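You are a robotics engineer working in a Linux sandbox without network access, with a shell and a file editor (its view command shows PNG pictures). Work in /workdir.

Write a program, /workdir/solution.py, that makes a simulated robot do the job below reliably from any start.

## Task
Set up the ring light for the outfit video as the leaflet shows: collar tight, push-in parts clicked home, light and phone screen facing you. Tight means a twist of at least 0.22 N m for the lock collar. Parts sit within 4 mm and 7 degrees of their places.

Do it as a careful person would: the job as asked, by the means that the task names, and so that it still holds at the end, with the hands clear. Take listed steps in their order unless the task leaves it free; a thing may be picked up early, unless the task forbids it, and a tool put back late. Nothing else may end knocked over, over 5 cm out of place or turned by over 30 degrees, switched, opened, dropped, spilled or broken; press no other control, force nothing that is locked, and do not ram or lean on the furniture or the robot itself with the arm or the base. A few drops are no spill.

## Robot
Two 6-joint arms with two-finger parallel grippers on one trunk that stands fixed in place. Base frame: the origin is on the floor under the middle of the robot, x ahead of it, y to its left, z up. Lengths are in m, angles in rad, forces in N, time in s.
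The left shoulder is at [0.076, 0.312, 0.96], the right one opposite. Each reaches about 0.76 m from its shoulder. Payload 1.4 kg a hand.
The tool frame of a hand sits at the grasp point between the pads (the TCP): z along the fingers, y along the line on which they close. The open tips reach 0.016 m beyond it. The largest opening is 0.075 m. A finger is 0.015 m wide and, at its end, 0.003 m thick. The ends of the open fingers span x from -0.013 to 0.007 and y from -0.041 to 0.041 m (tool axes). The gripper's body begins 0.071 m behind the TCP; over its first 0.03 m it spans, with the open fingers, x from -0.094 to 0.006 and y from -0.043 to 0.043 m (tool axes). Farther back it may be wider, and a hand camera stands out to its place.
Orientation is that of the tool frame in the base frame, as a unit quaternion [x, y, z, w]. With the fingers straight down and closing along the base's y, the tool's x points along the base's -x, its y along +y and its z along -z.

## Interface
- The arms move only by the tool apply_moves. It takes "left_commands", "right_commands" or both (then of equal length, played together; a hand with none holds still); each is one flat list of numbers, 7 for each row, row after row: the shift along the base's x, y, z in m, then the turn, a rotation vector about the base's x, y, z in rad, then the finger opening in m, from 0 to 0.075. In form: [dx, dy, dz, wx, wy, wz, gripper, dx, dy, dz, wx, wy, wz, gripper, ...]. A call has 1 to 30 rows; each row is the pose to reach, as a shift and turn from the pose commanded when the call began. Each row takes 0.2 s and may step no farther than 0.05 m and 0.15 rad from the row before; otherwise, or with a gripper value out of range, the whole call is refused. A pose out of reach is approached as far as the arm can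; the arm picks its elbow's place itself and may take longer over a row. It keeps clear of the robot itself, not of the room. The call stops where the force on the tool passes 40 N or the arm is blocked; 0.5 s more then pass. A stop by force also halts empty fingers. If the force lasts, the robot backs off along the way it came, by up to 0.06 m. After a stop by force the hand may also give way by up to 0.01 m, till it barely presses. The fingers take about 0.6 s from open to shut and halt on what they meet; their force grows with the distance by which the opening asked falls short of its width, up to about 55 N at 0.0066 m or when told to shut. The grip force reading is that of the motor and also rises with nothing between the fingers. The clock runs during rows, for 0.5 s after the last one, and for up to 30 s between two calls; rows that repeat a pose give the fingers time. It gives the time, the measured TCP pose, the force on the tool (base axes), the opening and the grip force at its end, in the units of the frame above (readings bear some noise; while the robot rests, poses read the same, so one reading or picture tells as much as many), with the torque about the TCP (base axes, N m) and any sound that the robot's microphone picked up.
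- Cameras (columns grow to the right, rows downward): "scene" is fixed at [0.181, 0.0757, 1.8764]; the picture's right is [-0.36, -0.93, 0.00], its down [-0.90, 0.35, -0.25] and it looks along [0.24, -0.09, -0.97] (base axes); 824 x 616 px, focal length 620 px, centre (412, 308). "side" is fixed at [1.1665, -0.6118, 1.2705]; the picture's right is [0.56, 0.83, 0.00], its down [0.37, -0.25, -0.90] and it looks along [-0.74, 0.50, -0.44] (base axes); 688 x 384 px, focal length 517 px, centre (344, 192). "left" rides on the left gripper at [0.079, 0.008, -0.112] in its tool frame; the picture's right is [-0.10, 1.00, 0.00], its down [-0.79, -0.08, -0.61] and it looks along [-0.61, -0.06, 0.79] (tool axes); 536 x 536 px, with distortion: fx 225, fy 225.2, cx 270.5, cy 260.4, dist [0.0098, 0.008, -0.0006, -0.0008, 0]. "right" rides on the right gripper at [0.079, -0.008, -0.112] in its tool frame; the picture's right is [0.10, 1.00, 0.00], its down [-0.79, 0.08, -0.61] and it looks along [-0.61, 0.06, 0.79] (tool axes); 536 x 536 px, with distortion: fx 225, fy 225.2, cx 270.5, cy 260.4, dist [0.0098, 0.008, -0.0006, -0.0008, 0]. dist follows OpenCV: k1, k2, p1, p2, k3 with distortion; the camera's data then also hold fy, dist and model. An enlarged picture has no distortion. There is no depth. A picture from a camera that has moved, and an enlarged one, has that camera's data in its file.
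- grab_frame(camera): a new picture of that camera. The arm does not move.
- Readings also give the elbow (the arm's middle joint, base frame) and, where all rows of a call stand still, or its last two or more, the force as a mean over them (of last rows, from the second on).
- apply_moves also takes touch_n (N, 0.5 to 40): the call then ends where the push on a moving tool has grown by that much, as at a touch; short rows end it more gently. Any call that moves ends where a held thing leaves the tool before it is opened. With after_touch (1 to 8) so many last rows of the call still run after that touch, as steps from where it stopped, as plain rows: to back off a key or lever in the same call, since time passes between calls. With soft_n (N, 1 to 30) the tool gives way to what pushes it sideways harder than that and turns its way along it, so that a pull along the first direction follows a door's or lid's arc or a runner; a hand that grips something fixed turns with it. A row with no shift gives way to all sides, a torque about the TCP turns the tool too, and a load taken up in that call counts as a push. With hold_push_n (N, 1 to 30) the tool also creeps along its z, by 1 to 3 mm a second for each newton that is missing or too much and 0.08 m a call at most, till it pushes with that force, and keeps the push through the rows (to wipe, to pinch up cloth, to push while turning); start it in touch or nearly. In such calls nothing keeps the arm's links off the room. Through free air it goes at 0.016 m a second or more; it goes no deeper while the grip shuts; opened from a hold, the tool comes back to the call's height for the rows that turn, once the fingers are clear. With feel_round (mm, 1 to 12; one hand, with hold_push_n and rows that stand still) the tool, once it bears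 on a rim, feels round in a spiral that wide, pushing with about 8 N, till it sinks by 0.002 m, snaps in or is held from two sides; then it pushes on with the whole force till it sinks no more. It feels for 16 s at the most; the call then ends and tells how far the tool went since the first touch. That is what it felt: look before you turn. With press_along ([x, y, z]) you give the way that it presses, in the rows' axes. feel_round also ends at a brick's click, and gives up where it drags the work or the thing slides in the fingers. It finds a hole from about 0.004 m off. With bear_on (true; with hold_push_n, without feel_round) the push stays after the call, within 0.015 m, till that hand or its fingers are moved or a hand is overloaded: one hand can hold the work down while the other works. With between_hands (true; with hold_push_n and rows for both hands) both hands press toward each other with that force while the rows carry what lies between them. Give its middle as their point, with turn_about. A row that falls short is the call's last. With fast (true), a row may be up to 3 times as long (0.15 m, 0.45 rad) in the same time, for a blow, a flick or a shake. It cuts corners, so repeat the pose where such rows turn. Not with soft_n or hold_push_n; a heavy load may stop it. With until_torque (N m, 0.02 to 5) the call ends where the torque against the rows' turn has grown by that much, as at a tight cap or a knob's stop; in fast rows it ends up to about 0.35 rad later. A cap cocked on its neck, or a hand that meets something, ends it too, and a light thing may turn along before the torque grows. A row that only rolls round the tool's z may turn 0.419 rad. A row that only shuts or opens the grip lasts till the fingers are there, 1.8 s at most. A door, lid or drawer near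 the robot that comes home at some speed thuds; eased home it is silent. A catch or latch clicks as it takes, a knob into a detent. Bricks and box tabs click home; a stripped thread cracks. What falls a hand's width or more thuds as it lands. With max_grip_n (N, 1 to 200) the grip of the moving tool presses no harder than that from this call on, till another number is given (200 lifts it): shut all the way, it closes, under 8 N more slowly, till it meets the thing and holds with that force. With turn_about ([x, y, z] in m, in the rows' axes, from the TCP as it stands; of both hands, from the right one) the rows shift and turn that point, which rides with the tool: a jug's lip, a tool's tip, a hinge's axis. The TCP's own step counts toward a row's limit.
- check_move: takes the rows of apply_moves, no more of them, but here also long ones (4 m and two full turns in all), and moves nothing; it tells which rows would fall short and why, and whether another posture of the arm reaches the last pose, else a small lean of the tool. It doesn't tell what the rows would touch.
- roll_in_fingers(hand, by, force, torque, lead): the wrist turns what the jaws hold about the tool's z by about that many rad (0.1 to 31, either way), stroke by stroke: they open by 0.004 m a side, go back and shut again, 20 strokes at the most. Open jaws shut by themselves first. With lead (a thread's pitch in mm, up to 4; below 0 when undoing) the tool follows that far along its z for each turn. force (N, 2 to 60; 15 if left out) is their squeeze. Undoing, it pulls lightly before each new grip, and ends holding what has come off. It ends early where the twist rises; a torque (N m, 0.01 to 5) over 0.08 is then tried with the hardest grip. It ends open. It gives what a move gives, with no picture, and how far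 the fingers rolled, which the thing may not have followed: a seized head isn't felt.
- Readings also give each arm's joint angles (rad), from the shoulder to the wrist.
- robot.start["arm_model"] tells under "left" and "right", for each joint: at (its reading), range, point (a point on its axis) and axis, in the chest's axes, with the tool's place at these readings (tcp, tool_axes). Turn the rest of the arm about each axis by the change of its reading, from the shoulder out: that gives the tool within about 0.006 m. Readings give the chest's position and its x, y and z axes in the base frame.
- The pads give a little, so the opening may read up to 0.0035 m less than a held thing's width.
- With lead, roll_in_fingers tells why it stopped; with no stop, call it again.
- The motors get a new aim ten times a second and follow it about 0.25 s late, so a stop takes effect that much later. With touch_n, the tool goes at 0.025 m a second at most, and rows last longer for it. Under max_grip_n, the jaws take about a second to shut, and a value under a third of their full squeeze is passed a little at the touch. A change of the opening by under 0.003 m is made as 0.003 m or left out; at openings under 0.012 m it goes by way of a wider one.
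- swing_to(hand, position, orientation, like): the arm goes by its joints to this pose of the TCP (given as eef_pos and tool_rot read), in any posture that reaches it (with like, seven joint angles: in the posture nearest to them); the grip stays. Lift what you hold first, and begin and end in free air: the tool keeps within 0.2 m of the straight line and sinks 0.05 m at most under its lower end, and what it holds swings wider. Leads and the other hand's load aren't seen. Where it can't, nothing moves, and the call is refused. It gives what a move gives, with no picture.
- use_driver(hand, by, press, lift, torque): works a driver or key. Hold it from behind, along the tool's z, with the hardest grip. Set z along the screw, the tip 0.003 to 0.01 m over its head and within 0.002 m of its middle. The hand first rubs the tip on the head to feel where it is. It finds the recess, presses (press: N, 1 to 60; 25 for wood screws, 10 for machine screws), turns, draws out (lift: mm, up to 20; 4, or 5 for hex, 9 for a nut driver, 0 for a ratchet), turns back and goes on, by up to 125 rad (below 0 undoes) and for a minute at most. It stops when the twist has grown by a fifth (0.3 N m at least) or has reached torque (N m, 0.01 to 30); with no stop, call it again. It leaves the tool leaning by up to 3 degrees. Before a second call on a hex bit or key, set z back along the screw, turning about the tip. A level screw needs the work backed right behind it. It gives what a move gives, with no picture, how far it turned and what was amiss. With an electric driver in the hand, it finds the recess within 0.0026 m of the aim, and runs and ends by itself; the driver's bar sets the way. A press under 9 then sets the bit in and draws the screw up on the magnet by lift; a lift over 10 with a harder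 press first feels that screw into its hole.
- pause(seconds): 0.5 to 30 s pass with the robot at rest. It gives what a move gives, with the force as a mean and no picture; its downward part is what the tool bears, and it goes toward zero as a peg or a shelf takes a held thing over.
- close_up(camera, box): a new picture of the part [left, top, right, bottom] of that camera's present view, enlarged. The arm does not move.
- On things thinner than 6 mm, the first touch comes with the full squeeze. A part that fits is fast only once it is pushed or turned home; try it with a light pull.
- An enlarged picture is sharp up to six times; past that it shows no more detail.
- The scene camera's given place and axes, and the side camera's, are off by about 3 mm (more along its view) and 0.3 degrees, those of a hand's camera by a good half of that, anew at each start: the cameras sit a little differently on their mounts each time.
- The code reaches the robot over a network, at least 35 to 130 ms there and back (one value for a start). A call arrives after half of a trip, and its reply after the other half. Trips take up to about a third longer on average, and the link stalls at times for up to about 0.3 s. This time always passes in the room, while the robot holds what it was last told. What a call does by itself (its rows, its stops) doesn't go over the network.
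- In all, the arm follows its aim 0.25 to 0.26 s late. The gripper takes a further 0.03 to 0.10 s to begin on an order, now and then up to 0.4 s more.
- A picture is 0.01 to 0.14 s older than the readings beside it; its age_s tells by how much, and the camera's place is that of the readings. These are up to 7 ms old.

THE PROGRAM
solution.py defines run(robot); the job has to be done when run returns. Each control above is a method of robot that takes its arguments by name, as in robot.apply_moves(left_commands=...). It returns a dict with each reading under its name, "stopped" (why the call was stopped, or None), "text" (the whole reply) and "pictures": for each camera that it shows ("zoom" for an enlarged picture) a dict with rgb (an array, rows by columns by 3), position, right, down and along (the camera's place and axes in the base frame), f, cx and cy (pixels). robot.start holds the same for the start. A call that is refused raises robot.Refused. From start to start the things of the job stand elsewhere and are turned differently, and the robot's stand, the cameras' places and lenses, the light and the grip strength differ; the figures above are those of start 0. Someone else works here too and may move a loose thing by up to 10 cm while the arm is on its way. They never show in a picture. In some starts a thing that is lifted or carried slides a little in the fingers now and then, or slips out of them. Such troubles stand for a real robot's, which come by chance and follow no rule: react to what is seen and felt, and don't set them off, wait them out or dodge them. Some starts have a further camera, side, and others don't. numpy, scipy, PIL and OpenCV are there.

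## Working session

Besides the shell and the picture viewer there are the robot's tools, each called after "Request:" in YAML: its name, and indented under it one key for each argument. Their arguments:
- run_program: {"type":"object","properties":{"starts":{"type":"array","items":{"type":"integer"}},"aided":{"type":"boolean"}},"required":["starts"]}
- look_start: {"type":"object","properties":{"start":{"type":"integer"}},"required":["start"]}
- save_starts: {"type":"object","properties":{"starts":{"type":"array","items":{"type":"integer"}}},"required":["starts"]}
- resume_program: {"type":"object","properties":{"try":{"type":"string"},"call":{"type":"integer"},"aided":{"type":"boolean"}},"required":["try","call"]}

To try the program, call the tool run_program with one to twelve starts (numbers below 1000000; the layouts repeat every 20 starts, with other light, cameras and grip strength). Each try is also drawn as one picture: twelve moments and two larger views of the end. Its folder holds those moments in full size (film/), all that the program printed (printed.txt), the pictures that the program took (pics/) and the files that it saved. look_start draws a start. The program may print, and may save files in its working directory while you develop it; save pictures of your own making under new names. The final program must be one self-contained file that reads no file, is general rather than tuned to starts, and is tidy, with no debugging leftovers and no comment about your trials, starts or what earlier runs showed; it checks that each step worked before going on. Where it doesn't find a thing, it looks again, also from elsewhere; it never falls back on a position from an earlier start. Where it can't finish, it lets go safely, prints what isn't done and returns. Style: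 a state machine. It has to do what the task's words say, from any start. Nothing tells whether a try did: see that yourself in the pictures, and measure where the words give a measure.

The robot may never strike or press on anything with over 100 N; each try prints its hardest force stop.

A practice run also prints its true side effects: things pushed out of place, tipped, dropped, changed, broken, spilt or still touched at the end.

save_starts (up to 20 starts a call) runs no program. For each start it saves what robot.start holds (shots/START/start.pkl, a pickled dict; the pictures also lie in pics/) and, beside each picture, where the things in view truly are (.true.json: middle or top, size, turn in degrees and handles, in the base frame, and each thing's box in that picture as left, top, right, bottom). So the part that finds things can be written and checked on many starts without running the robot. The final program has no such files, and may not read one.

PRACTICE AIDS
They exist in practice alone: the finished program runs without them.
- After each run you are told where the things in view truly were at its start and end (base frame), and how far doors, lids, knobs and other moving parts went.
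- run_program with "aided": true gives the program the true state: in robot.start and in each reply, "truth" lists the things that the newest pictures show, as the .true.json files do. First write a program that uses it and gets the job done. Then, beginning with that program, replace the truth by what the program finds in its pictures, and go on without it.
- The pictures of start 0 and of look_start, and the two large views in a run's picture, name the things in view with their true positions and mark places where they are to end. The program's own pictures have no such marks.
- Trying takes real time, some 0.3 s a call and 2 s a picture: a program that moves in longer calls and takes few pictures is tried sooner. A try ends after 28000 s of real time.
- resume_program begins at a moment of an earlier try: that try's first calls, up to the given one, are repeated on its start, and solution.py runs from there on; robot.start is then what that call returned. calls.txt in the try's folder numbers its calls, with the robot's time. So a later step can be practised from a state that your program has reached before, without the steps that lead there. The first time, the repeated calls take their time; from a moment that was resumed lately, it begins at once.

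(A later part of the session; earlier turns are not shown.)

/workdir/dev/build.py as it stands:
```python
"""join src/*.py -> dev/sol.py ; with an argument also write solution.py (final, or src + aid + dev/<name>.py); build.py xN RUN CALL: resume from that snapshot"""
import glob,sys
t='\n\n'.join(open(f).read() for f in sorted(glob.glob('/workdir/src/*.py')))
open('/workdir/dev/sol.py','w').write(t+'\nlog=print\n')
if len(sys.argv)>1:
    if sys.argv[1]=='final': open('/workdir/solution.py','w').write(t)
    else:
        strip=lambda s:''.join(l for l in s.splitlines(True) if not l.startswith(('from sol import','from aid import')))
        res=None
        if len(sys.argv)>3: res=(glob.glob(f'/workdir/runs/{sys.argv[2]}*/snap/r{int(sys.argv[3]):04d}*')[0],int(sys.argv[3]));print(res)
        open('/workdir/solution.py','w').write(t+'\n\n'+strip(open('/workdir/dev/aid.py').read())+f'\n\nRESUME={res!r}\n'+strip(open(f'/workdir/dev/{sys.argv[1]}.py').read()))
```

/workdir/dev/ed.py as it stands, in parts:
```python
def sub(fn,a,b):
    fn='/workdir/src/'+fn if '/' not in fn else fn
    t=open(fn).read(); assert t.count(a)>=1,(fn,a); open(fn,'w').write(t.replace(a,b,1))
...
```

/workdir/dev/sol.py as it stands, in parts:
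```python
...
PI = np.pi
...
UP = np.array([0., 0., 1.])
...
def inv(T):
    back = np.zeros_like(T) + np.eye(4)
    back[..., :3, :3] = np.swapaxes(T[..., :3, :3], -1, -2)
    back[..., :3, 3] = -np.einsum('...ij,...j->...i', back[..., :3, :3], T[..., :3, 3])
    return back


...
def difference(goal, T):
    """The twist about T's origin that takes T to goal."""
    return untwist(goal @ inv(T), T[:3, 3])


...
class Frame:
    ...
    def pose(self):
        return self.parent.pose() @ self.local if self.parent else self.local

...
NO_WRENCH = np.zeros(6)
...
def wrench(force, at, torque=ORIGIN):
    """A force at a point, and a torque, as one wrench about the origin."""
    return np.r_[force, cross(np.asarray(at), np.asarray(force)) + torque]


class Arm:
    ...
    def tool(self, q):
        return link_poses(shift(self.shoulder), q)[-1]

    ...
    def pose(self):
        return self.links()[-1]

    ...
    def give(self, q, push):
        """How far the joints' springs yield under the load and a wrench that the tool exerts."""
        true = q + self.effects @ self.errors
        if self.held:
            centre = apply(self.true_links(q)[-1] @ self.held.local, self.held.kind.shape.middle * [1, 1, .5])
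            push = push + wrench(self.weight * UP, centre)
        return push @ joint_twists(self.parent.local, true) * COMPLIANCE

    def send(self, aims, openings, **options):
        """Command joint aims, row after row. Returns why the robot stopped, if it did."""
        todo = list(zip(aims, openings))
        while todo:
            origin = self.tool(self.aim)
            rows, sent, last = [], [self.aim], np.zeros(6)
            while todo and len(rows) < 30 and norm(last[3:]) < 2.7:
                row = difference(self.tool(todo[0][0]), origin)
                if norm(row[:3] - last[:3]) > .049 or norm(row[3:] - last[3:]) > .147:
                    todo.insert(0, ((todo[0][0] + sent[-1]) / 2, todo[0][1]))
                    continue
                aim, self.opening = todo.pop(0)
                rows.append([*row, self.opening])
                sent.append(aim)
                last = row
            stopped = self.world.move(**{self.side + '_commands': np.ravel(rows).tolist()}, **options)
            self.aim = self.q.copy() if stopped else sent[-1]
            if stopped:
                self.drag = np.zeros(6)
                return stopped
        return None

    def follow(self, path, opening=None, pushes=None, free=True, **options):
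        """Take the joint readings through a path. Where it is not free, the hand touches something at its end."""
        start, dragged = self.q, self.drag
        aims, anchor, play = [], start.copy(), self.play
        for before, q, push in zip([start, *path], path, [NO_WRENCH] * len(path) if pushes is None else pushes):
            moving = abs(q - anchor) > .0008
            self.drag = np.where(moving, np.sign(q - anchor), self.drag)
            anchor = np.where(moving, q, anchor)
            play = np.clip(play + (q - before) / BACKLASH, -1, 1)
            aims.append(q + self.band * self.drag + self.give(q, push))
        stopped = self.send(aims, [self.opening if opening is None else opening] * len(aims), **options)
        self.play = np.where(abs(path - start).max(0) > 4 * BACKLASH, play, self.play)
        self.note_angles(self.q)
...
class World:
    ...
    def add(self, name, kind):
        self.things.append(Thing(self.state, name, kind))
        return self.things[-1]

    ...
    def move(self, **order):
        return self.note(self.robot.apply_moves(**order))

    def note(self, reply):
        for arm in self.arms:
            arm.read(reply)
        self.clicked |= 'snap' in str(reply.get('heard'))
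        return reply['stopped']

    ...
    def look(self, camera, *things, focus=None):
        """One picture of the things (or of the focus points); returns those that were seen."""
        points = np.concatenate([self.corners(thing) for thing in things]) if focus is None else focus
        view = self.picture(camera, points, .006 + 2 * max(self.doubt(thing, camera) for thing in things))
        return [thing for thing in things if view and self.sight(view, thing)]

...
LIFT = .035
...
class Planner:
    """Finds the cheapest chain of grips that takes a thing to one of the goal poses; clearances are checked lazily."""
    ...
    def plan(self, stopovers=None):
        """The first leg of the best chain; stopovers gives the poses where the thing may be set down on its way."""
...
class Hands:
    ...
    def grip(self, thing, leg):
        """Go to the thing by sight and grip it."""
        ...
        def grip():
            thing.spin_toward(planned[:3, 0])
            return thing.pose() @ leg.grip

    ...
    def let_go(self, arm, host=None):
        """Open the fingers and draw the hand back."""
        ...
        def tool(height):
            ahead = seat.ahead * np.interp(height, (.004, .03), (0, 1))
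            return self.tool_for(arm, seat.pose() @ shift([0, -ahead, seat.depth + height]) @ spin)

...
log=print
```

Request:
resume_program:
  try: "027_start21"
  call: 699
  aided: true

```text
start 21: the program crashed; ended at 1274 s after 56 calls; force stops 0; side effects: none; picture: runs/032_start21/film.png
truly, at the start (base frame, m): light stand base middle [0.469, -0.177, 0.793], turned 172.0 degrees; shutter remote middle [0.732, -0.355, 0.727], turned 121.0 degrees; crossbar middle [0.317, 0.194, 0.737], turned 91.0 degrees; phone middle [0.479, 0.232, 0.8], turned -89.0 degrees; battery pack middle [0.351, -0.491, 0.742], turned -118.0 degrees; battery pack middle [0.361, -0.422, 0.742], turned -5.0 degrees; dimmer knob middle [0.515, -0.319, 0.738], turned -176.0 degrees; lock collar middle [0.554, -0.497, 0.737], turned -78.0 degrees; ring light middle [0.6, 0.189, 0.82], turned -89.0 degrees; phone cradle middle [0.481, 0.102, 0.768], turned -89.0 degrees; microphone middle [0.501, -0.54, 0.74], turned 142.0 degrees; microphone windshield middle [0.373, -0.34, 0.747], turned 131.0 degrees; beige felt board middle [0.503, -0.113, 0.731], turned -89.0 degrees
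truly, at the end (base frame, m): light stand base middle [0.427, -0.12, 0.793], turned -89.0 degrees; shutter remote middle [0.392, -0.22, 0.771], turned -89.0 degrees; crossbar middle [0.472, -0.12, 0.817], turned -88.0 degrees; phone middle [0.462, 0.014, 0.905], turned -88.0 degrees; battery pack middle [0.391, -0.097, 0.759], turned 92.0 degrees; battery pack middle [0.389, -0.029, 0.759], turned 91.0 degrees; dimmer knob middle [0.392, -0.163, 0.755], turned 174.0 degrees; lock collar middle [0.472, -0.119, 0.824], turned -66.0 degrees; ring light middle [0.472, -0.119, 0.932], turned -89.0 degrees; phone cradle middle [0.468, 0.015, 0.855], turned -88.0 degrees; microphone middle [0.477, -0.255, 0.855], turned 148.0 degrees; microphone windshield middle [0.477, -0.255, 0.885], turned -94.0 degrees; beige felt board middle [0.501, -0.109, 0.731], turned -89.0 degrees; floral shorts middle [0.459, 0.469, 0.754], its own corners (two of the hem, then the upper outer ends) [[0.449, 0.423, 0.721], [0.578, 0.432, 0.721], [0.578, 0.536, 0.725], [0.429, 0.562, 0.722]], the middle of its top edge [0.535, 0.489, 0.721], 18% lying open
Traceback (most recent call last):
  File "solution.py", line 2673, in run
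    snap((A,'choose'),'r%04d_end'%w.robot.n);log('END wall %.0f'%(time.time()-t0))
    ~~~~^^^^^^^^^^^^^^^^^^^^^^^^^^^^^^^^^^^^
  File "solution.py", line 2586, in snap
    with open('snap/'+fn+'.pkl','wb') as f: P(f).dump(obj)
                                            ~~~~~~~~~^^^^^
_pickle.PicklingError: Can't pickle <function <lambda> at 0x7f04b82fbc40>: import of module '<run_path>' failed
```

```bash
cd /workdir/dev; grep -E 'LEAD|GO|TRUE|SAYS' ../runs/032_start21/log.txt | sed -e 's/np.float64//g' | cut -c1-260
```

```text
#707 LEAD per 10 N [-12.6   13.86 -39.44  94.92  95.72   9.56] q [-0.55  0.68  1.02  1.06  0.43  0.9 ] squeeze 200.0 51.3
#708 TRUE [('light stand base', [0.427, -0.12, 0.793], 0), ('shutter remote', [0.392, -0.218, 0.771], 0), ('crossbar', [0.473, -0.12, 0.817], 0), ('phone', [0.468, 0.014, 0.905], 0), ('phone cradle', [0.469, 0.015, 0.855], 0)]
#709 GO [5, 10, 15, 20] {} None F [ 0.7  0.4 19.3] moved [-2.04  2.42 -4.52] False 1.1939]
#710 GO [16, 24, 24, 16, 16, 12, 8, 4, 1] {} None F [-2.2  0.6 -3.2] moved [-0.05  1.19  1.18] False  -0.2069, 1.1939]
#711 TRUE [('light stand base', [0.427, -0.12, 0.793], 0), ('shutter remote', [0.392, -0.218, 0.771], 0), ('crossbar', [0.473, -0.12, 0.817], 0), ('phone', [0.467, 0.015, 0.906], 1), ('phone cradle', [0.468, 0.015, 0.855], 0)]
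#712 GO [5, 10, 15, 20] {} None F [-2.6  1.7 16.4] moved [-2.36  3.04 -4.41] False 1.1939]
#713 GO [20, 28, 28, 20, 16, 12, 8, 4, 1] {} None F [-4.8  1.3 -5. ] moved [-1.    2.33  5.02] False  -0.2069, 1.1939]
#714 TRUE [('light stand base', [0.427, -0.12, 0.793], 0), ('shutter remote', [0.392, -0.218, 0.771], 0), ('crossbar', [0.473, -0.12, 0.817], 0), ('phone', [0.467, 0.015, 0.909], 0), ('phone cradle', [0.468, 0.015, 0.855], 0)]
#715 GO [5, 10, 15, 20] {} None F [-3.8  2.5 16.9] moved [-1.73  3.59 -4.22] False 1.1939]
#716 GO [24, 32, 32, 24, 16, 12, 8, 4, 1] {} None F [ 0.5  1.3 -2.4] moved [-0.07  1.86  2.31] False  -0.2069, 1.1939]
#717 TRUE [('light stand base', [0.427, -0.12, 0.793], 0), ('shutter remote', [0.392, -0.218, 0.771], 0), ('crossbar', [0.473, -0.12, 0.817], 0), ('phone', [0.467, 0.016, 0.905], 0), ('phone cradle', [0.468, 0.015, 0.855], 0)]
#718 GO [5, 10, 15, 20] {} None F [-2.1  0.9 19.8] moved [-2.01  4.48 -3.96] False 1.1939]
#719 SAYS ['stopped in row 4 (left hand): the arm was blocked; the commanded pose is now the measured one']
#719 GO [28, 36, 36, 28, 16, 12, 8, 4, 1] {} stopped in row 4 (left hand): the arm was blocked; the commanded pose is now the measured one F [ 0.  -0.5  2.7] moved [-0.    1.51 -0.24] False on: [-0.0, 0.0002, 0.9601]
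#720 TRUE [('light stand base', [0.427, -0.12, 0.793], 0), ('shutter remote', [0.392, -0.218, 0.771], 0), ('crossbar', [0.473, -0.12, 0.817], 0), ('phone', [0.468, 0.015, 0.906], 1), ('phone cradle', [0.468, 0.015, 0.855], 0)]
#721 GO [1, 0, 0] {} None F [-2.6  2.   2.7] moved [-0.04  0.4   0.32] False 1.1939]
#724 TRUE [('light stand base', [0.427, -0.12, 0.793], 0), ('shutter remote', [0.392, -0.218, 0.771], 0), ('crossbar', [0.473, -0.12, 0.817], 0), ('phone', [0.465, 0.014, 0.905], 3), ('phone cradle', [0.468, 0.015, 0.855], 0)]
#732 LEAD per 10 N [-41.2  -10.2  -26.27 -36.64 160.77   6.12] q [ 0.3   0.27  2.41 -0.07  0.16  0.24] squeeze 200.0 51.1
#733 TRUE [('light stand base', [0.427, -0.12, 0.793], 0), ('shutter remote', [0.392, -0.218, 0.771], 0), ('crossbar', [0.473, -0.12, 0.817], 0), ('phone', [0.462, 0.014, 0.905], 5), ('phone cradle', [0.468, 0.015, 0.855], 0)]
#734 GO [5, 10, 15, 20] {} None F [ 3.5 -0.5 15. ] moved [-6.08  0.06 -3.28] False 
#735 GO [16, 24, 24, 16, 16, 12, 8, 4, 1] {} None F [ 0.5  0.1 -1.2] moved [ 0.28 -0.71  0.94] False , -0.274, 1.2149]
#736 TRUE [('light stand base', [0.427, -0.12, 0.793], 0), ('shutter remote', [0.393, -0.22, 0.772], 0), ('crossbar', [0.473, -0.12, 0.817], 0), ('phone', [0.462, 0.014, 0.905], 5), ('phone cradle', [0.468, 0.015, 0.855], 0)]
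#737 GO [5, 10, 15, 20] {} None F [ 0.8 -0.2 18.1] moved [-5.92 -1.13 -3.64] False 
#738 GO [20, 28, 28, 20, 16, 12, 8, 4, 1] {} None F [ 3.5  2.2 15.4] moved [-7.13 -1.93 -4.28] False 
#739 TRUE [('light stand base', [0.427, -0.12, 0.793], 0), ('shutter remote', [0.392, -0.22, 0.771], 0), ('crossbar', [0.472, -0.12, 0.817], 0), ('phone', [0.462, 0.014, 0.905], 5), ('phone cradle', [0.468, 0.015, 0.855], 0)]
#740 GO [5, 10, 15, 20] {} None F [ 4.   1.2 15.4] moved [-7.15 -1.96 -4.46] False 
#741 GO [24, 32, 32, 24, 16, 12, 8, 4, 1] {} None F [ 3.5  1.6 15.1] moved [-7.15 -1.96 -4.46] False 
#742 TRUE [('light stand base', [0.427, -0.12, 0.793], 0), ('shutter remote', [0.392, -0.22, 0.771], 0), ('crossbar', [0.472, -0.12, 0.817], 0), ('phone', [0.462, 0.014, 0.905], 5), ('phone cradle', [0.468, 0.015, 0.855], 0)]
#743 GO [5, 10, 15, 20] {} None F [ 3.8  1.5 15.4] moved [-7.15 -1.96 -4.45] False 
#744 GO [28, 36, 36, 28, 16, 12, 8, 4, 1] {} None F [ 3.1  1.7 16.7] moved [-7.15 -1.96 -4.45] False 
#745 TRUE [('light stand base', [0.427, -0.12, 0.793], 0), ('shutter remote', [0.392, -0.22, 0.771], 0), ('crossbar', [0.472, -0.12, 0.817], 0), ('phone', [0.462, 0.014, 0.905], 5), ('phone cradle', [0.468, 0.015, 0.855], 0)]
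#746 GO [5, 10, 15, 20] {} None F [ 3.6  1.3 15.4] moved [-7.13 -1.96 -4.45] False 
#747 GO [32, 40, 40, 32, 16, 12, 8, 4, 1] {} None F [ 4.5  1.4 16.6] moved [-7.13 -1.96 -4.45] False 
#748 TRUE [('light stand base', [0.427, -0.12, 0.793], 0), ('shutter remote', [0.392, -0.22, 0.771], 0), ('crossbar', [0.472, -0.12, 0.817], 0), ('phone', [0.462, 0.014, 0.905], 5), ('phone cradle', [0.468, 0.015, 0.855], 0)]
#749 GO [5, 10, 15, 20] {} None F [ 3.5  0.9 15.8] moved [-6.89 -1.88 -4.  ] False 
#750 GO [36, 44, 44, 36, 16, 12, 8, 4, 1] {} None F [ 4.4  2.1 15.5] moved [-6.89 -1.88 -4.  ] False 
#751 TRUE [('light stand base', [0.427, -0.12, 0.793], 0), ('shutter remote', [0.392, -0.22, 0.771], 0), ('crossbar', [0.472, -0.12, 0.817], 0), ('phone', [0.462, 0.014, 0.905], 5), ('phone cradle', [0.468, 0.015, 0.855], 0)]
#752 GO [1, 0, 0] {} None F [ 3.5  0.3 13.8] moved [-6.95 -1.75 -4.04] False 
#755 TRUE [('light stand base', [0.427, -0.12, 0.793], 0), ('shutter remote', [0.392, -0.22, 0.771], 0), ('crossbar', [0.472, -0.12, 0.817], 0), ('phone', [0.462, 0.014, 0.905], 5), ('phone cradle', [0.468, 0.015, 0.855], 0)]
```

```bash
cd /workdir/dev; grep -E '^#(735|738|741|752|753|754) ' ../runs/032_start21/raw.txt | cut -c1-1200; cat ../runs/0*/raw.txt | tr '|' '\n' | sed -e 's/^ *//' -e 's/[-0-9.]\+/N/g' | cut -c1-120 | sort | uniq -c | sort -rn | head -40
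```

```text
#735 apply_moves clock: 1260.1 | left_eef_pos: [0.238, 0.4632, 1.119] | left_tool_rot: [-0.356, 0.902, 0.092, 0.227] | left_ft_force: [1.2, 1.6, 2.0] | left_ft_torque: [-0.01, -0.03, -0.03] | left_width: 0.026 | left_grasp_force: 0.0 | left_joint angles: [-0.737, -0.255, 0.0, 1.497, 1.403, 1.581, 0.012] | left_elbow: [0.0251, 0.2689, 1.215] | right_eef_pos: [0.3907, -0.2179, 0.795] | right_tool_rot: [-0.003, 0.96, -0.004, 0.279] | right_ft_force: [0.5, 0.1, -1.2] | right_ft_torque: [0.07, 0.04, -0.03] | right_width: 0.0309 | right_grasp_force: 51.0 | right_joint angles: [0.291, 0.265, 0.0, 2.412, -0.08, 1.731, 0.239] | right_elbow: [0.146, -0.274, 1.2149] | right joints allow a turn about the tool's z of: [1.92, -2.443] | stops so far: 3
#738 apply_moves clock: 1262.7 | left_eef_pos: [0.2379, 0.4632, 1.119] | left_tool_rot: [-0.356, 0.902, 0.092, 0.227] | left_ft_force: [0.7, 1.0, 2.5] | left_ft_torque: [0.02, -0.05, -0.02] | left_width: 0.026 | left_grasp_force: 0.1 | left_joint angles: [-0.737, -0.257, 0.0, 1.497, 1.403, 1.581, 0.012] | left_elbow: [0.0251, 0.2689, 1.215] | right_eef_pos: [0.3824, -0.2184, 0.789] | right_tool_rot: [-0.007, 0.965, -0.005, 0.262] | right_ft_force: [3.5, 2.2, 15.4] | right_ft_torque: [-0.01, -0.22, 0.02] | right_width: 0.0311 | right_grasp_force: 51.0 | right_joint angles: [0.293, 0.276, 0.0, 2.417, -0.061, 1.724, 0.237] | right_elbow: [0.148, -0.2729, 1.2142] | right hand out of reach, approached as far as the arm can: row 2 (row 2: the arm would meet the robot's body; short by 0.009 m and 0.035 rad) | right joints allow a turn about the tool's z of: [1.92, -2.443] | stops so far: 3
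#741 apply_moves clock: 1264.6 | left_eef_pos: [0.2379, 0.4632, 1.1189] | left_tool_rot: [-0.356, 0.902, 0.092, 0.227] | left_ft_force: [1.2, 1.0, 2.0] | left_ft_torque: [0.0, -0.04, -0.01] | left_width: 0.026 | left_grasp_force: 0.0 | left_joint angles: [-0.737, -0.257, 0.0, 1.497, 1.405, 1.581, 0.012] | left_elbow: [0.0251, 0.2689, 1.215] | right_eef_pos: [0.3824, -0.2184, 0.789] | right_tool_rot: [-0.007, 0.965, -0.006, 0.262] | right_ft_force: [3.5, 1.6, 15.1] | right_ft_torque: [0.03, -0.26, 0.06] | right_width: 0.0309 | right_grasp_force: 51.9 | right_joint angles: [0.293, 0.276, 0.0, 2.417, -0.061, 1.724, 0.237] | right_elbow: [0.148, -0.2729, 1.2142] | right hand out of reach, approached as far as the arm can: row 1 (row 1: the arm would meet the robot's body; short by 0.021 m and 0.07 rad) | right joints allow a turn about the tool's z of: [1.92, -2.443] | stops so far: 3
#752 apply_moves clock: 1271.4 | left_eef_pos: [0.2376, 0.463, 1.1189] | left_tool_rot: [-0.356, 0.902, 0.092, 0.227] | left_ft_force: [1.1, 0.0, 1.3] | left_ft_torque: [0.0, -0.03, -0.03] | left_width: 0.026 | left_grasp_force: 0.0 | left_joint angles: [-0.737, -0.257, 0.0, 1.499, 1.405, 1.583, 0.012] | left_elbow: [0.0251, 0.268, 1.2149] | right_eef_pos: [0.3825, -0.2183, 0.7893] | right_tool_rot: [-0.008, 0.965, -0.005, 0.262] | right_ft_force: [3.5, 0.3, 13.8] | right_ft_torque: [0.0, -0.19, 0.0] | right_width: 0.0309 | right_grasp_force: 51.6 | right_joint angles: [0.293, 0.274, 0.0, 2.417, -0.061, 1.723, 0.237] | right_elbow: [0.1479, -0.274, 1.214] | right joints allow a turn about the tool's z of: [1.92, -2.443] | stops so far: 3
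#753 apply_moves clock: 1272.2 | left_eef_pos: [0.2376, 0.463, 1.1189] | left_tool_rot: [-0.356, 0.902, 0.092, 0.227] | left_ft_force: [1.2, 1.4, 1.0] | left_ft_torque: [-0.01, -0.02, -0.03] | left_width: 0.026 | left_grasp_force: 0.0 | left_joint angles: [-0.737, -0.257, 0.0, 1.499, 1.405, 1.583, 0.012] | left_elbow: [0.0251, 0.268, 1.2149] | right_eef_pos: [0.3822, -0.2181, 0.789] | right_tool_rot: [-0.008, 0.965, -0.005, 0.262] | right_ft_force: [4.0, 1.4, 15.1] | right_ft_torque: [0.01, -0.15, 0.07] | right_width: 0.0309 | right_grasp_force: 51.3 | right_joint angles: [0.295, 0.276, 0.0, 2.417, -0.061, 1.723, 0.237] | right_elbow: [0.1479, -0.2729, 1.2139] | right hand out of reach, approached as far as the arm can: row 1 (row 1: the arm would meet the robot's body; short by 0.015 m and 0.052 rad) | right joints allow a turn about the tool's z of: [1.92, -2.443] | stops so far: 3
#754 apply_moves clock: 1273.5 | left_eef_pos: [0.2375, 0.463, 1.1189] | left_tool_rot: [-0.356, 0.902, 0.092, 0.227] | left_ft_force: [0.0, -0.1, 1.4] | left_ft_torque: [-0.01, -0.03, -0.03] | left_width: 0.026 | left_grasp_force: 0.0 | left_joint angles: [-0.737, -0.257, 0.0, 1.499, 1.405, 1.583, 0.012] | left_elbow: [0.0251, 0.268, 1.2149] | right_eef_pos: [0.2891, -0.2461, 0.7491] | right_tool_rot: [-0.022, 0.994, -0.053, 0.095] | right_ft_force: [-1.0, -0.3, 0.6] | right_ft_torque: [-0.07, -0.08, -0.02] | right_width: 0.049 | right_grasp_force: 0.1 | right_joint angles: [0.293, 0.344, 0.0, 2.494, 0.147, 1.723, 0.237] | right_elbow: [0.1639, -0.2678, 1.209] | right hand out of reach, approached as far as the arm can: row 1 (row 1: the arm would meet the robot's body; short by 0.007 m and 0.0 rad) | right joints allow a turn about the tool's z of: [1.92, -2.443] | stops so far: 3
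   1952 right_width: N 
   1952 right_tool_rot: [N, N, N, N] 
   1952 right_joint angles: [N, N, N, N, N, N, N] 
   1952 right_grasp_force: N 
   1952 right_ft_torque: [N, N, N] 
   1952 right_ft_force: [N, N, N] 
   1952 right_elbow: [N, N, N] 
   1952 right_eef_pos: [N, N, N] 
   1952 left_width: N 
   1952 left_tool_rot: [N, N, N, N] 
   1952 left_joint angles: [N, N, N, N, N, N, N] 
   1952 left_grasp_force: N 
   1952 left_ft_torque: [N, N, N] 
   1952 left_ft_force: [N, N, N] 
   1952 left_elbow: [N, N, N] 
   1952 left_eef_pos: [N, N, N] 
   1947 #N apply_moves clock: N 
    970 right joints allow a turn about the tool's z of: [N, N]
    709 stops so far: N
    527 right joints allow a turn about the tool's z of: [N, N] 
    308 right_mean force: [N, N, N] 
    308 left_mean force: [N, N, N] 
    233 left joints allow a turn about the tool's z of: [N, N] 
    217 left joints allow a turn about the tool's z of: [N, N]
     23 stops so far: N, the hardest at N N
     17 heard: snap
     14 right hand out of reach, approached as far as the arm can: row N (row N: the arm would meet the robot's body; short by N
     12 stops so far: N 
      7 heard: snap 
      5 strokes: N 
      5 fingers rolled: N 
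      5 #N roll_in_fingers clock: N 
      4 stopped in row N (left hand): the arm was blocked; the commanded pose is now the measured one
      3 stopped in row N (right hand): the torque grew by the amount asked; the commanded pose is now the measured one
      3 stopped in row N (right hand): the held thing left the tool; the commanded pose is now the measured one
      2 stopped: the jaws are shut, and hold nothing
      2 left hand out of reach, approached as far as the arm can: row N (row N: joint N at its end (N is at the shoulder); short
      1 stops so far: N, the hardest at N N 
      1 stopped: the twist at the wrist rose to the torque asked for
      1 stopped: the grip shut on nothing
```

```bash
cd /workdir/runs; for r in 019 020 021 022 023 024; do echo == $r; head -c 300 ${r}_start0/calls.txt | head -2 | cut -c1-150; grep -E 'STATE|SETBACK|SEATED|PRESSED|END|snap|PULL|TRY' ${r}_start0/log.txt | cut -c1-120 | head -30; done; grep -l "out of reach" */raw.txt; grep -h "joint . at its end" */raw.txt | sed -e 's/left_eef.*left hand out/left hand out/' | cut -c1-250
```

```text
== 019
1 2.6 s apply_moves
2 5.4 s apply_moves
#560 STATE screw 5 t 815.1
#593 STATE fetch 6 t 885.1
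#605 STATE insert 6 t 904.5
#627 STATE inspect 6 t 932.2
#628 SEATED cradle False [-134.5     0.43   12.38] tilt [0.02 0.02 1.  ]
#628 SETBACK no fingertip reaches the cradle
== 020
1 2.6 s apply_moves
2 5.4 s apply_moves
#627 STATE inspect 6 t 932.2
#628 SEATED cradle False [-134.56    0.31   12.42] tilt [0.02 0.01 1.  ]
#628 STATE fetch 7 t 932.2
#628 SETBACK no grip reaches the microphone
== 021
1 2.6 s apply_moves
2 5.4 s apply_moves
#627 STATE inspect 6 t 932.2
#628 SEATED cradle False [-134.84   -1.08   12.36] tilt [0.04 0.01 1.  ]
#628 STATE fetch 7 t 932.2
#640 STATE insert 7 t 953.1
#663 STATE inspect 7 t 984.1
#664 SEATED microphone False [134.86  -2.34  13.72] tilt [ 0.04 -0.01  1.  ]
#679 PRESSED False
#679 STATE fetch 8 t 1006.6
#690 STATE insert 8 t 1023.2
#712 STATE inspect 8 t 1054.0
#713 SEATED windshield False [ 0.58  1.43 48.38] tilt [ 0. -0.  1.]
#724 SAYS ['heard: snap']
#726 PRESSED True
#726 STATE fetch 9 t 1072.0
#726 SETBACK no grip reaches the ring
== 022
1 2.6 s apply_moves
2 5.4 s apply_moves
#726 STATE fetch 9 t 1072.0
#735 STATE insert 9 t 1091.7
#758 STATE inspect 9 t 1131.7
#759 SEATED ring False [  1.34  46.24 111.96] tilt [0.   0.02 1.  ]
#769 SAYS ['heard: snap']
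#772 PRESSED True
#772 STATE fetch 10 t 1158.3
#784 STATE insert 10 t 1178.8
#803 SAYS ['heard: snap']
#867 SETBACK the phone does not go in
== 023
1 2.6 s apply_moves
2 5.4 s apply_moves
#800 SAYS ['heard: snap']
#806 SAYS ['heard: snap']
#813 STATE fetch 10 t 1224.1
#813 SETBACK the right arm finds no clear way
== 024
1 2.6 s apply_moves
2 5.4 s apply_moves
#772 STATE fetch 10 t 1158.3
#783 STATE insert 10 t 1178.2
#806 STATE inspect 10 t 1216.7
#807 SEATED phone False [-2.1   1.73 20.54] tilt [0.02 0.01 1.  ]
#818 SAYS ['heard: snap']
#821 PRESSED True
013_start0/raw.txt
022_start0/raw.txt
023_start0/raw.txt
032_start21/raw.txt
#384 apply_moves clock: 553.9 | left_eef_pos: [0.2369, 0.4629, 1.1251] | left_tool_rot: [-0.355, 0.9, 0.093, 0.237] | left_ft_force: [-0.6, -0.2, -0.6] | left_ft_torque: [0.03, -0.04, -0.01] | left_width: 0.0574 | left_grasp_force: 0.0 | left_joint a
#850 apply_moves clock: 1278.7 | left hand out of reach, approached as far as the arm can: row 1 (row 1: joint 4 at its end (1 is at the shoulder); short by 0.005 m and 0.035 rad) | right_eef_pos: [0.2356, -0.465, 1.1188] | right_tool_rot: [0.354, 0.
#851 apply_moves clock: 1279.7 | left hand out of reach, approached as far as the arm can: row 2 (row 2: joint 4 at its end (1 is at the shoulder); short by 0.013 m and 0.052 rad) | right_eef_pos: [0.2356, -0.465, 1.1189] | right_tool_rot: [0.354, 0.
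```

```bash
cd /workdir
cat src/e_scene.py; sed -n 80,167p src/a_math.py
```

```text
# ---------------------------------------------------------------------------------------------------------------------
# The work place: looking at it, and keeping clear of it

SHARPEST_ZOOM = 6
FINEST_SCALE = 4.
GOOD_FIT = .42
SURE_FIT = .68
STARTLING = 30.
EDGE_ON = .2


class World:
    def __init__(self, robot):
        self.robot, self.state = robot, Filter()
        self.left, self.right = self.arms = Arm(self, 'left'), Arm(self, 'right')
        picture = robot.start['pictures']['scene']
        self.scene = Frame(self.state, None, camera_pose(picture), [.003, .003, .005] + [.005] * 3)
        self.scene.name, self.scene.picture = 'scene', picture
        self.things = []
        self.board, self.leaflet = self.add('board', BOARD), self.add('leaflet', LEAFLET)
        self.board.local = shift((TABLE_HEIGHT + BOARD_HEIGHT) * UP)
        self.fixtures = [STAND.cloud + robot.start['chest position']]
        self.random = np.random.default_rng(0)
        self.clicked = False

    def add(self, name, kind):
        self.things.append(Thing(self.state, name, kind))
        return self.things[-1]

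    def other(self, arm):
        return self.right if arm is self.left else self.left

    def move(self, **order):
        return self.note(self.robot.apply_moves(**order))

    def note(self, reply):
        for arm in self.arms:
            arm.read(reply)
        self.clicked |= 'snap' in str(reply.get('heard'))
        return reply['stopped']

    def picture(self, camera, points, margin=.01):
        """An enlarged picture that takes in these points, or None if they lie outside the camera's view."""
        whole = camera.picture
        size = np.array(whole['rgb'].shape[1::-1])
        local = apply(inv(camera.pose()), points)
        depth = local[:, 2].clip(.03)
        pixels = local[:, :2] / depth[:, None] * whole['f'] + [whole['cx'], whole['cy']]
        rim = margin * whole['f'] / depth.mean()
        low, high = (pixels.min(0) - rim).clip(0, size), (pixels.max(0) + rim).clip(0, size)
        if (high - low).min() < 2 * rim:
            return None
        zoom = max(1, min(SHARPEST_ZOOM, FINEST_SCALE / MM * depth.mean() / whole['f'], *(size / (high - low))))
        corner = ((low + high - size / zoom) / 2).clip(0, size - size / zoom)
        return self.enlarge(camera, np.r_[corner, corner + size / zoom].round().astype(int).tolist())

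    def enlarge(self, camera, area):
        picture = self.robot.close_up(camera=camera.name, box=area)['pictures']['zoom']
        if camera.parent:
            camera.parent.read_camera(picture)
        return View(picture, camera)

    def screens(self, camera, thing, placed=True):
        """What may hide the thing from the camera; all that there is, if the thing's place isn't known."""
        eye = camera.pose()[:3, 3]
        way = thing.middle() - eye
        found = [(hand_hulls(arm.width, False), arm.pose()) for arm in self.arms if arm.camera is camera]
        found += [piece for arm in self.arms if arm.camera is not camera for piece in arm.body(arm.links(), arm.width)]
        for other in self.things:
            if other.known and other is not thing:
                toward = other.middle() - eye
                spans = np.arcsin(np.minimum([other.shape.radius / norm(toward), thing.shape.radius / norm(way)], 1))
                if (unit(toward) @ unit(way) > np.cos(spans.sum()) or spans.max() > 1.5) if placed else not other.rides_on(thing):
                    found.append((other.shape, other.pose()))
        return found

    def fit(self, view, thing):
        """The thing's fit in the view, sought farther afield if it is not well found where it should be."""
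        view.T = view.camera.pose()
        cov, screens = self.state.spread(thing, view.camera, thing.middle()), self.screens(view.camera, thing)
        angle = min(1., .03 / thing.shape.radius)
        near = fit_shape(view, thing.shape, thing.pose(), 2 * cov + spread_matrix(.7, angle), screens)
        if not near or near.merit > SURE_FIT:
            return near
        far = fit_shape(view, thing.shape, thing.pose(), 3 * cov + spread_matrix(4, 5 * angle), screens)
        return far if far and far.merit > near.merit + .08 else near

    def sight(self, view, thing):
        """Fit the thing in the view and learn from it. Returns the fit, or None if it is not there."""
        fit = self.fit(view, thing)
        if not fit or fit.merit < GOOD_FIT:
            return None
        way = fit.about - view.T[:3, 3]
        blur = np.r_[way * (.1 + .3 / fit.outline.scale) * MM / (2 * thing.shape.radius), ORIGIN]
        discount = np.linalg.inv(np.eye(6) + fit.weight @ np.outer(blur, blur))
        if thing.kind.thin and abs(unit(way) @ thing.pose()[:3, 1]) < EDGE_ON:
            discount *= .01
        fit.weight, fit.pull = discount @ fit.weight, discount @ fit.pull
        move = untwist(fit.T @ inv(thing.pose()), fit.about)
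        cov = self.state.spread(thing, view.camera, fit.about)
        if move @ np.linalg.solve(np.eye(6) + fit.weight @ cov, fit.weight @ move) > STARTLING:
            thing.allow(move, fit.about)
        self.state.learn(thing, view.camera, fit.T, fit.about, fit.weight, fit.pull)
        return fit

    def corners(self, thing):
        return apply(thing.pose(), thing.shape.hulls.corners)

    def doubt(self, thing, other, at=None):
        """The largest standard deviation of a point's place against another frame."""
        cov = self.state.spread(thing, other, thing.middle() if at is None else at)
        return np.sqrt(np.linalg.eigvalsh(cov[:3, :3])[-1])

    def look(self, camera, *things, focus=None):
        """One picture of the things (or of the focus points); returns those that were seen."""
        points = np.concatenate([self.corners(thing) for thing in things]) if focus is None else focus
        view = self.picture(camera, points, .006 + 2 * max(self.doubt(thing, camera) for thing in things))
        return [thing for thing in things if view and self.sight(view, thing)]

    def misses(self, thing, mm):
        """Whether the scene camera has a clear view of the thing's place and doesn't find it within about so far."""
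        thing.loosen([mm, mm, 0], [0, 0, 0] if thing.parent else [0, 0, np.degrees(thing.shape.sway(mm)).min()])
        view = self.picture(self.scene, self.corners(thing), .015)
        outline = view and Outline(view, thing.shape, thing.pose(), self.screens(self.scene, thing))
        return bool(view) and outline.count > max(2 * FEW_POINTS, .6 * outline.unscreened) and not self.sight(view, thing)

    def floor(self, points, margin=.003):
        """Height of the board or table under the points."""
        T = self.board.pose()
        local = apply(inv(T), points)
        on_board = (abs(local[..., :2]) < BOARD.shape.high[:2] + margin).all(-1)
        return points[..., 2] - local[..., 2] - BOARD_HEIGHT * ~on_board

    def obstacles(self, arm=None, without=()):
        """Points on all that the arm has to keep clear of."""
        clouds = [apply(thing.pose(), thing.shape.cloud) for thing in self.things
                  if thing.known and thing not in without and not (arm and thing.carrier() is arm)]
        if arm:
            other = self.other(arm)
            clouds += [apply(T, hulls.cloud) for hulls, T in other.body(other.links(), OPEN)]
        return np.concatenate(clouds + self.fixtures).astype('f4')

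    def floor_gap(self, pieces):
        corners = np.concatenate([apply(T, hulls.corners) for hulls, T in pieces])
        return (corners[:, 2] - self.floor(corners)).min()

    def gap(self, pieces, cloud, enough=.02):
        """Clearance of convex pieces from the cloud and from the floor."""
        return min(self.floor_gap(pieces), *(hulls.gap(T, cloud, enough) for hulls, T in pieces))

    def arm_gap(self, arm, q, cloud, opening=None, enough=.02):
        links = arm.true_links(q)
        pieces = arm.body(links, max(arm.opening, arm.width) if opening is None else opening)
        pieces += [(thing.shape.hulls, links[-1] @ inv(arm.pose()) @ thing.pose())
                   for thing in self.things if thing.carrier() is arm]
        return self.gap(pieces, cloud, enough)

    def route(self, arm, goal, opening):
        """A way through joint space that keeps clear of everything."""
        if goal[2] < .3 or (np.minimum(goal - LOWEST, HIGHEST - goal) < 0).any():
            raise Setback(f'the {arm.side} arm cannot reach there')
        cloud, start = self.obstacles(arm), arm.q
        ends = [self.arm_gap(arm, q, cloud, opening) for q in (start, goal)]

        def span(a, b):
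            return abs(a - b) @ [.5, .5, .4, .25, .17, .12]

        def dense(vias):
            stops = [start, *vias, goal]
            legs = [np.linspace(a, b, int(span(a, b) / .03) + 2)[1:] for a, b in zip(stops, stops[1:])]
            return np.concatenate([[start], *legs])

        def clear(path):
            tips = arm.tool(path)[:, :3, 3]
            needed = np.minimum(ends[0] + .2 * norm(tips - tips[0]), ends[1] + .2 * norm(tips - tips[-1])).clip(None, .022)
            return all(self.arm_gap(arm, path[k], cloud, opening) > needed[k] - .004 for k in self.random.permutation(len(path)))

        def escapes(q):
            lifts = arm.solve(raised(arm.true_links(q)[-1], np.array([.05, .1, .16])))
            tucked = [q + share * (arm.home - q) * [0, 1, 1, 1, 0, 0] for share in (.3, .6, 1)]
            leaned = [q + [0, -angle, angle / 2, 0, 0, 0] for angle in (.3, .6)]
            return [[via] for via in [*lifts, *tucked, *leaned] if np.isfinite(strain(via))] + [[]]

        ways = [a + b for a in escapes(start) for b in escapes(goal)]
        ways.sort(key=lambda vias: len(dense(vias)))
        strays = (start + goal + arm.home) / 3 + self.random.normal(size=(150, 6)) * .45
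        ways += [[*self.pick(escapes(start)), via, *self.pick(escapes(goal))] for via in strays[np.isfinite(strain(strays))]]
        for vias in ways:
            path = dense(vias)
            if clear(path):
                return path
        raise Setback(f'the {arm.side} arm finds no clear way')

    def pick(self, choices):
        return choices[self.random.integers(len(choices))]

    def travel(self, arm, goal, opening=None, pace=.036):
        """Move an arm to joint readings through free air."""
        widest = max(arm.opening, arm.width, opening or 0)
        stopped = arm.follow(arm.paced(self.route(arm, goal, widest), pace), opening)
        if stopped:
            raise Setback(f'the {arm.side} arm was stopped: {stopped}')

    def stow(self):
        """Choose for each arm a resting posture that hides little of the table from the scene camera, and go there."""
        table = np.stack(np.meshgrid(np.arange(.27, .6, .03), np.arange(-.7, .6, .03), TABLE_HEIGHT), -1).reshape(-1, 3)
        for arm in self.arms:
            def hidden(q):
                pieces = arm.body(arm.true_links(q), OPEN)
                return np.any([hulls.hides(T, self.scene.pose()[:3, 3], table) for hulls, T in pieces], 0).sum()

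            postures = [arm.home + [swing * arm.sign, -lean, lean, 0, 0, 0] for swing, lean in ((0, 0), (.2, .1), (.4, .2), (.6, .3))]
            arm.home = min(postures, key=hidden)
            self.park(arm)

    def park(self, arm):
        if not arm.parked():
            self.travel(arm, arm.home)

    def visit(self, point, distance, liking=None):
        """Bring the camera of the nearer arm, or else of the other, to where it sees the point. Returns that arm."""
        for arm in sorted(self.arms, key=lambda arm: norm(arm.shoulder - point)):
            self.park(self.other(arm))
            q = self.vantage(arm, point, distance, liking)
            if q is not None:
                self.travel(arm, q)
                return arm
        return None

    def vantage(self, arm, point, distance, liking=None):
        """Joint readings from which the arm's camera has a clear view of the point."""
        bearing, dip, lean, far = (grid.ravel() for grid in np.meshgrid(
            np.radians(np.arange(-180, 180, 15)), np.radians([20, 32, 45, 58, 70]), [.1, .35], distance * np.array([1, 1.3, 1.7])))
        ways = np.c_[np.cos(bearing) * np.cos(dip), np.sin(bearing) * np.cos(dip), -np.sin(dip)]
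        tools = shift(point - ways * far[:, None]) @ turn(2, bearing) @ turn(1, PI / 2 + dip + lean) @ shift(-arm.mount[:3, 3])
        q = arm.solve(tools)
        costs = .3 * strain(q) + 2 * (far / distance - 1) + .1 * abs(q - arm.q).sum(1) + (liking(ways, q) if liking else 0)
        cloud, other = self.obstacles(arm), self.other(arm)
        screens = [(thing.shape, thing.pose()) for thing in self.things if thing.known] + other.body(other.links(), other.width)
        for k in np.argsort(costs)[:np.isfinite(costs).sum()]:
            eye, near = point - ways[k] * far[k], [point - ways[k] * .035]
            if self.arm_gap(arm, q[k], cloud, enough=.04) > .035 and not any(s.hides(T, eye, np.array(near))[0] for s, T in screens):
                return q[k]
        return None


def untwist(T, about=ORIGIN):
    return np.r_[apply(T, about) - about, Rotation.from_matrix(T[:3, :3]).as_rotvec()]


def difference(goal, T):
    """The twist about T's origin that takes T to goal."""
    return untwist(goal @ inv(T), T[:3, 3])


def adjoint(T):
    A = np.zeros((6, 6))
    A[:3, :3] = A[3:, 3:] = T[:3, :3]
    A[:3, 3:] = skew(T[:3, 3]) @ T[:3, :3]
    return A


def raised(T, height):
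    return shift(np.multiply.outer(height, UP)) @ T


def upright(up):
    """A rotation that turns this direction of a part upward."""
    up = np.array(up, float)
    side = unit(cross(up, UP)) if abs(up[2]) < .999 else np.array([1., 0, 0])
    return twist(np.r_[ORIGIN, side * np.arccos(np.clip(up[2], -1, 1))])


def heading(T):
    return np.arctan2(T[..., 1, 0], T[..., 0, 0])


# ---------------------------------------------------------------------------------------------------------------------
# Arm kinematics

JOINT_AXES = (2, 1, 1, 1, 0, 2)
JOINT_PLACES = shift(np.array([[0, 0, 0], [20, 0, 0], [0, 0, 264], [-60, 0, 245], [0, 0, 74], [0, 0, 35.3]]) * MM)
TOOL_PLACE = shift([.044, 0, .131])
LOWEST = np.array([-2.58, -1.535, .035, -1.535, -1.535, -2.059])
HIGHEST = np.array([2.58, 2.059, 3.054, 1.535, 1.535, 2.059])
COMPLIANCE = np.array([.0125, .014, .0132, .105, .105, .1])
DEAD_BAND = np.array([3., 15., 6.5, 6., 7., 5.]) * MM
STICK_SLIP = np.array([1.7, 3.5, 4., 3.5, 2., 2.]) * MM


def link_poses(shoulder, q):
    """Poses of the six links and of the tool."""
    poses = [shoulder]
    for k, axis in enumerate(JOINT_AXES):
        poses.append(poses[-1] @ JOINT_PLACES[k] @ turn(axis, q[..., k]))
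    return poses[1:] + [poses[-1] @ TOOL_PLACE]


def joint_twists(shoulder, q):
    """Columns: the tool's twist about the origin for each joint."""
    links = link_poses(shoulder, q)
    axes = np.stack([T[..., :3, axis] for T, axis in zip(links, JOINT_AXES)], -2)
    places = np.stack([T[..., :3, 3] for T in links[:6]], -2)
    return np.swapaxes(np.concatenate([cross(places, axes), axes], -1), -1, -2)


def joint_angles(shoulder, T):
    """Joint angles that give the tool these poses; past its reach the elbow's angle comes out under its limit."""
    x, z, wrist = (v @ shoulder[:3, :3] for v in (T[..., :3, 0], T[..., :3, 2], T[..., :3, 3] - shoulder[:3, 3]))
    wrist = wrist - .044 * x - .1663 * z
    q1 = np.arctan2(wrist[..., 1], wrist[..., 0])
    c, s = np.cos(q1), np.sin(q1)
    (x_out, x_side), (z_out, z_side) = ((c * v[..., 0] + s * v[..., 1], c * v[..., 1] - s * v[..., 0]) for v in (x, z))
    q5 = -np.arcsin(np.clip(z_side, -1, 1))
    pitch = (np.arctan2(z_out, z[..., 2]) + 1) % (2 * PI) - 1
    c, s = np.cos(pitch), np.sin(pitch)
    q6 = np.arctan2(np.cos(q5) * x_side + np.sin(q5) * (s * x_out + c * x[..., 2]), c * x_out - s * x[..., 2])
    out, up = np.hypot(wrist[..., 0], wrist[..., 1]) - .02 - .074 * s, wrist[..., 2] - .074 * c
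    upper, fore = .264, np.hypot(.06, .245)
    cosine = (out ** 2 + up ** 2 - upper ** 2 - fore ** 2) / (2 * upper * fore)
    bend = np.where(cosine < 1, np.arccos(np.clip(cosine, -1, 1)), -1.)
    q2 = np.arctan2(out, up) - np.arctan2(fore * np.sin(bend), upper + fore * np.cos(bend))
    q3 = bend + np.arctan2(.06, .245)
    return np.stack([q1, q2, q3, pitch - q2 - q3, q5, q6], -1)


def strain(q):
    """Cost of a posture: it grows toward the joints' limits and the stretched elbow, and is endless at them."""
    room = np.minimum(q - LOWEST, HIGHEST - q)
    cost = ((np.maximum(.3 - room, 0) / .2) ** 2).sum(-1) + (np.maximum(1. - q[..., 2], 0) / .25) ** 2
    cost += (np.maximum(.65 - q[..., 2], 0) / .08) ** 2 + .1 * q[..., 5] ** 2 + .3 * q[..., 4] ** 4
    return np.where((room.min(-1) > .04) & (q[..., 2] > .42), cost, np.inf)
```

```bash
cd /workdir/dev; cat > /tmp/e.py <<'E'
from ed import *
sub('d_arm','''            stopped = self.world.move(**{self.side + '_commands': np.ravel(rows).tolist()}, **options)
            self.aim = self.q.copy() if stopped else sent[-1]
            if stopped:
                self.drag = np.zeros(6)
                return stopped
        return None
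''','''            stopped = self.world.move(**{self.side + '_commands': np.ravel(rows).tolist()}, **options)
            self.aim = self.q.copy() if stopped else sent[-1]
            if stopped:
                self.drag = np.zeros(6)
                if 'torque' not in stopped:
                    self.slacken()
                return stopped
        return None

    def slacken(self, q=None):
        """Set the commanded pose outright to where the arm rests, when rows have not left it where they should."""
        aim = (self.q if q is None else q) + self.give(self.q, NO_WRENCH)
        T, (a, b, c, d, e, f) = self.tool(aim), aim
        with contextlib.suppress(self.world.robot.Refused):
            self.world.note(self.world.robot.swing_to(
                hand=self.side, position=T[:3, 3].tolist(), orientation=Rotation.from_matrix(T[:3, :3]).as_quat().tolist(),
                like=[-self.sign * a, b, 0., c, d, PI / 2 - self.sign * e, -self.sign * f]))
            self.aim, self.drag = aim, np.zeros(6)
''')
sub('e_scene','''        return reply['stopped']
''','''        return reply['stopped'] or ('out of reach' if 'out of reach' in reply['text'] else None)
''')
E
cat ed.py; python /tmp/e.py
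cat > over.py <<'E'
def experiment(A):
    w=A.world
    def see(arm,host):
        w.look(arm.camera,host,p);log('TRUE',[(o['name'],o['centre'],o.get('tilt')) for o in w.robot.truth if o['name'].startswith(('phone','shutter'))],'EST',(inv(host.pose())@p.pose())[:3]*1e3)
    for p in (A.part,A.parts['remote']):
        seat=A.seats[p]
        leg=Planner(w,p,[p.pose()],LIFT,tilt_cost=12.).plan();arm=leg.arm
        A.hands.grip(p,leg);point=p.pose()[:3,3];start=arm.pose();q=arm.q.copy();w.clicked=False
        def state(tag): log('GO',tag,'F',arm.force,'moved',difference(arm.pose(),start)*1e3,'t',w.robot.last['clock'])
        def go(fs,sign=0,**o):
            arm.drag=np.sign(arm.give(q,wrench(-UP*10*sign,point))-arm.give(q,NO_WRENCH))
            r=arm.follow([q]*len(fs),pushes=[wrench(-UP*f,point) for f in fs],free=False,**o);state((fs,o,r));return r
        see(arm,seat.host);arm.slacken();state('slack');arm.slacken(q);state('slack')
        go([5,10,15,20],1)
        if p is A.part:
            go([20,20,20,20,20,20],1,hold_push_n=25.,press_along=[0,0,-1]);arm.slacken(q);state('slack');go([0,0,0],0)
            go([5,10,15,20,25,30,36,40,40,40],1);go([0,0,0],0)
        else:
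            go([24,28,32],1);go([0,0,0],0)
        see(arm,seat.host)
        A.hands.let_go(arm,seat.host);see(arm,seat.host)
experiment(A);name='review';A.done.add(A.part);open('/workdir/dev/stop.txt','w').write('0 3')
E
python build.py x9 027_start21 699
```

```text
def sub(fn,a,b):
    fn='/workdir/src/'+fn if '/' not in fn else fn
    t=open(fn).read(); assert t.count(a)>=1,(fn,a); open(fn,'w').write(t.replace(a,b,1))
def span(fn,a,b,new):
    """replace from a up to (not including) b ; b=None: to the end"""
    fn='/workdir/src/'+fn if '/' not in fn else fn
    t=open(fn).read();i=t.index(a);j=t.index(b,i+1) if b else len(t);open(fn,'w').write(t[:i]+new+t[j:])
('/workdir/runs/027_start21/snap/r0699_inspect.pkl', 699)
Traceback (most recent call last):
  File "/tmp/e.py", line 1, in <module>
    from ed import *
ModuleNotFoundError: No module named 'ed'
```

Request:
resume_program:
  try: "027_start21"
  call: 699
  aided: true

```text
start 21: the program crashed; ended at 1219 s after 9 calls; force stops 0; side effects: rl phone is still touched; picture: runs/033_start21/film.png
truly, at the start (base frame, m): light stand base middle [0.469, -0.177, 0.793], turned 172.0 degrees; shutter remote middle [0.732, -0.355, 0.727], turned 121.0 degrees; crossbar middle [0.317, 0.194, 0.737], turned 91.0 degrees; phone middle [0.479, 0.232, 0.8], turned -89.0 degrees; battery pack middle [0.351, -0.491, 0.742], turned -118.0 degrees; battery pack middle [0.361, -0.422, 0.742], turned -5.0 degrees; dimmer knob middle [0.515, -0.319, 0.738], turned -176.0 degrees; lock collar middle [0.554, -0.497, 0.737], turned -78.0 degrees; ring light middle [0.6, 0.189, 0.82], turned -89.0 degrees; phone cradle middle [0.481, 0.102, 0.768], turned -89.0 degrees; microphone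 middle [0.501, -0.54, 0.74], turned 142.0 degrees; microphone windshield middle [0.373, -0.34, 0.747], turned 131.0 degrees; beige felt board middle [0.503, -0.113, 0.731], turned -89.0 degrees
truly, at the end (base frame, m): light stand base middle [0.427, -0.12, 0.793], turned -89.0 degrees; shutter remote middle [0.392, -0.218, 0.771], turned -89.0 degrees; crossbar middle [0.473, -0.12, 0.817], turned -88.0 degrees; phone middle [0.467, 0.015, 0.905], turned -88.0 degrees; battery pack middle [0.391, -0.097, 0.759], turned 92.0 degrees; battery pack middle [0.389, -0.029, 0.759], turned 91.0 degrees; dimmer knob middle [0.392, -0.163, 0.755], turned 174.0 degrees; lock collar middle [0.472, -0.119, 0.824], turned -66.0 degrees; ring light middle [0.472, -0.119, 0.932], turned -89.0 degrees; phone cradle middle [0.469, 0.015, 0.855], turned -88.0 degrees; microphone middle [0.477, -0.255, 0.855], turned 148.0 degrees; microphone windshield middle [0.477, -0.255, 0.885], turned -94.0 degrees; beige felt board middle [0.501, -0.109, 0.731], turned -89.0 degrees; leaflet middle [0.81, -0.016, 0.853], turned -87.0 degrees
Traceback (most recent call last):
  File "solution.py", line 2661, in run
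    L=dict(A=A,name=name,w=A.world);exec(open('/workdir/dev/over.py').read(),globals(),L);name=L['name']
                                    ~~~~^^^^^^^^^^^^^^^^^^^^^^^^^^^^^^^^^^^^^^^^^^^^^^^^^
  File "<string>", line 22, in <module>
  File "<string>", line 13, in experiment
AttributeError: 'Arm' object has no attribute 'slacken'
```

```bash
cd /workdir/dev; echo "99 3" > stop.txt; grep -E 'GO|TRUE|SAYS|let_go' -A0 ../runs/033_start21/log.txt | grep -v '^--'| sed -e 's/np.float64//g' | cut -c1-260; grep swing_to ../runs/033_start21/raw.txt | head -1 | cut -c1-1500
```

```text
#708 TRUE [('shutter remote', [0.392, -0.218, 0.771], 0), ('phone', [0.467, 0.015, 0.905], 0), ('phone cradle', [0.469, 0.015, 0.855], 0)] EST [[999.18 -38.41  12.95   1.05]
```

```bash
cd /workdir/dev; sed -i "s#fn='/workdir/src/'+fn if '/' not in fn else fn#fn='/workdir/src/'+fn+('' if fn.endswith('.py') else '.py') if '/' not in fn else fn#" ed.py; PYTHONPATH=/workdir/dev python /tmp/e.py && grep -c slacken ../src/d_arm.py; sed -i "s/'EST',(inv(host.pose())@p.pose())\[:3\]\*1e3/'EST',difference(p.pose(),A.seats[p].pose())*1e3/" over.py; python build.py x9 027_start21 699
```

```text
2
('/workdir/runs/027_start21/snap/r0699_inspect.pkl', 699)
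```

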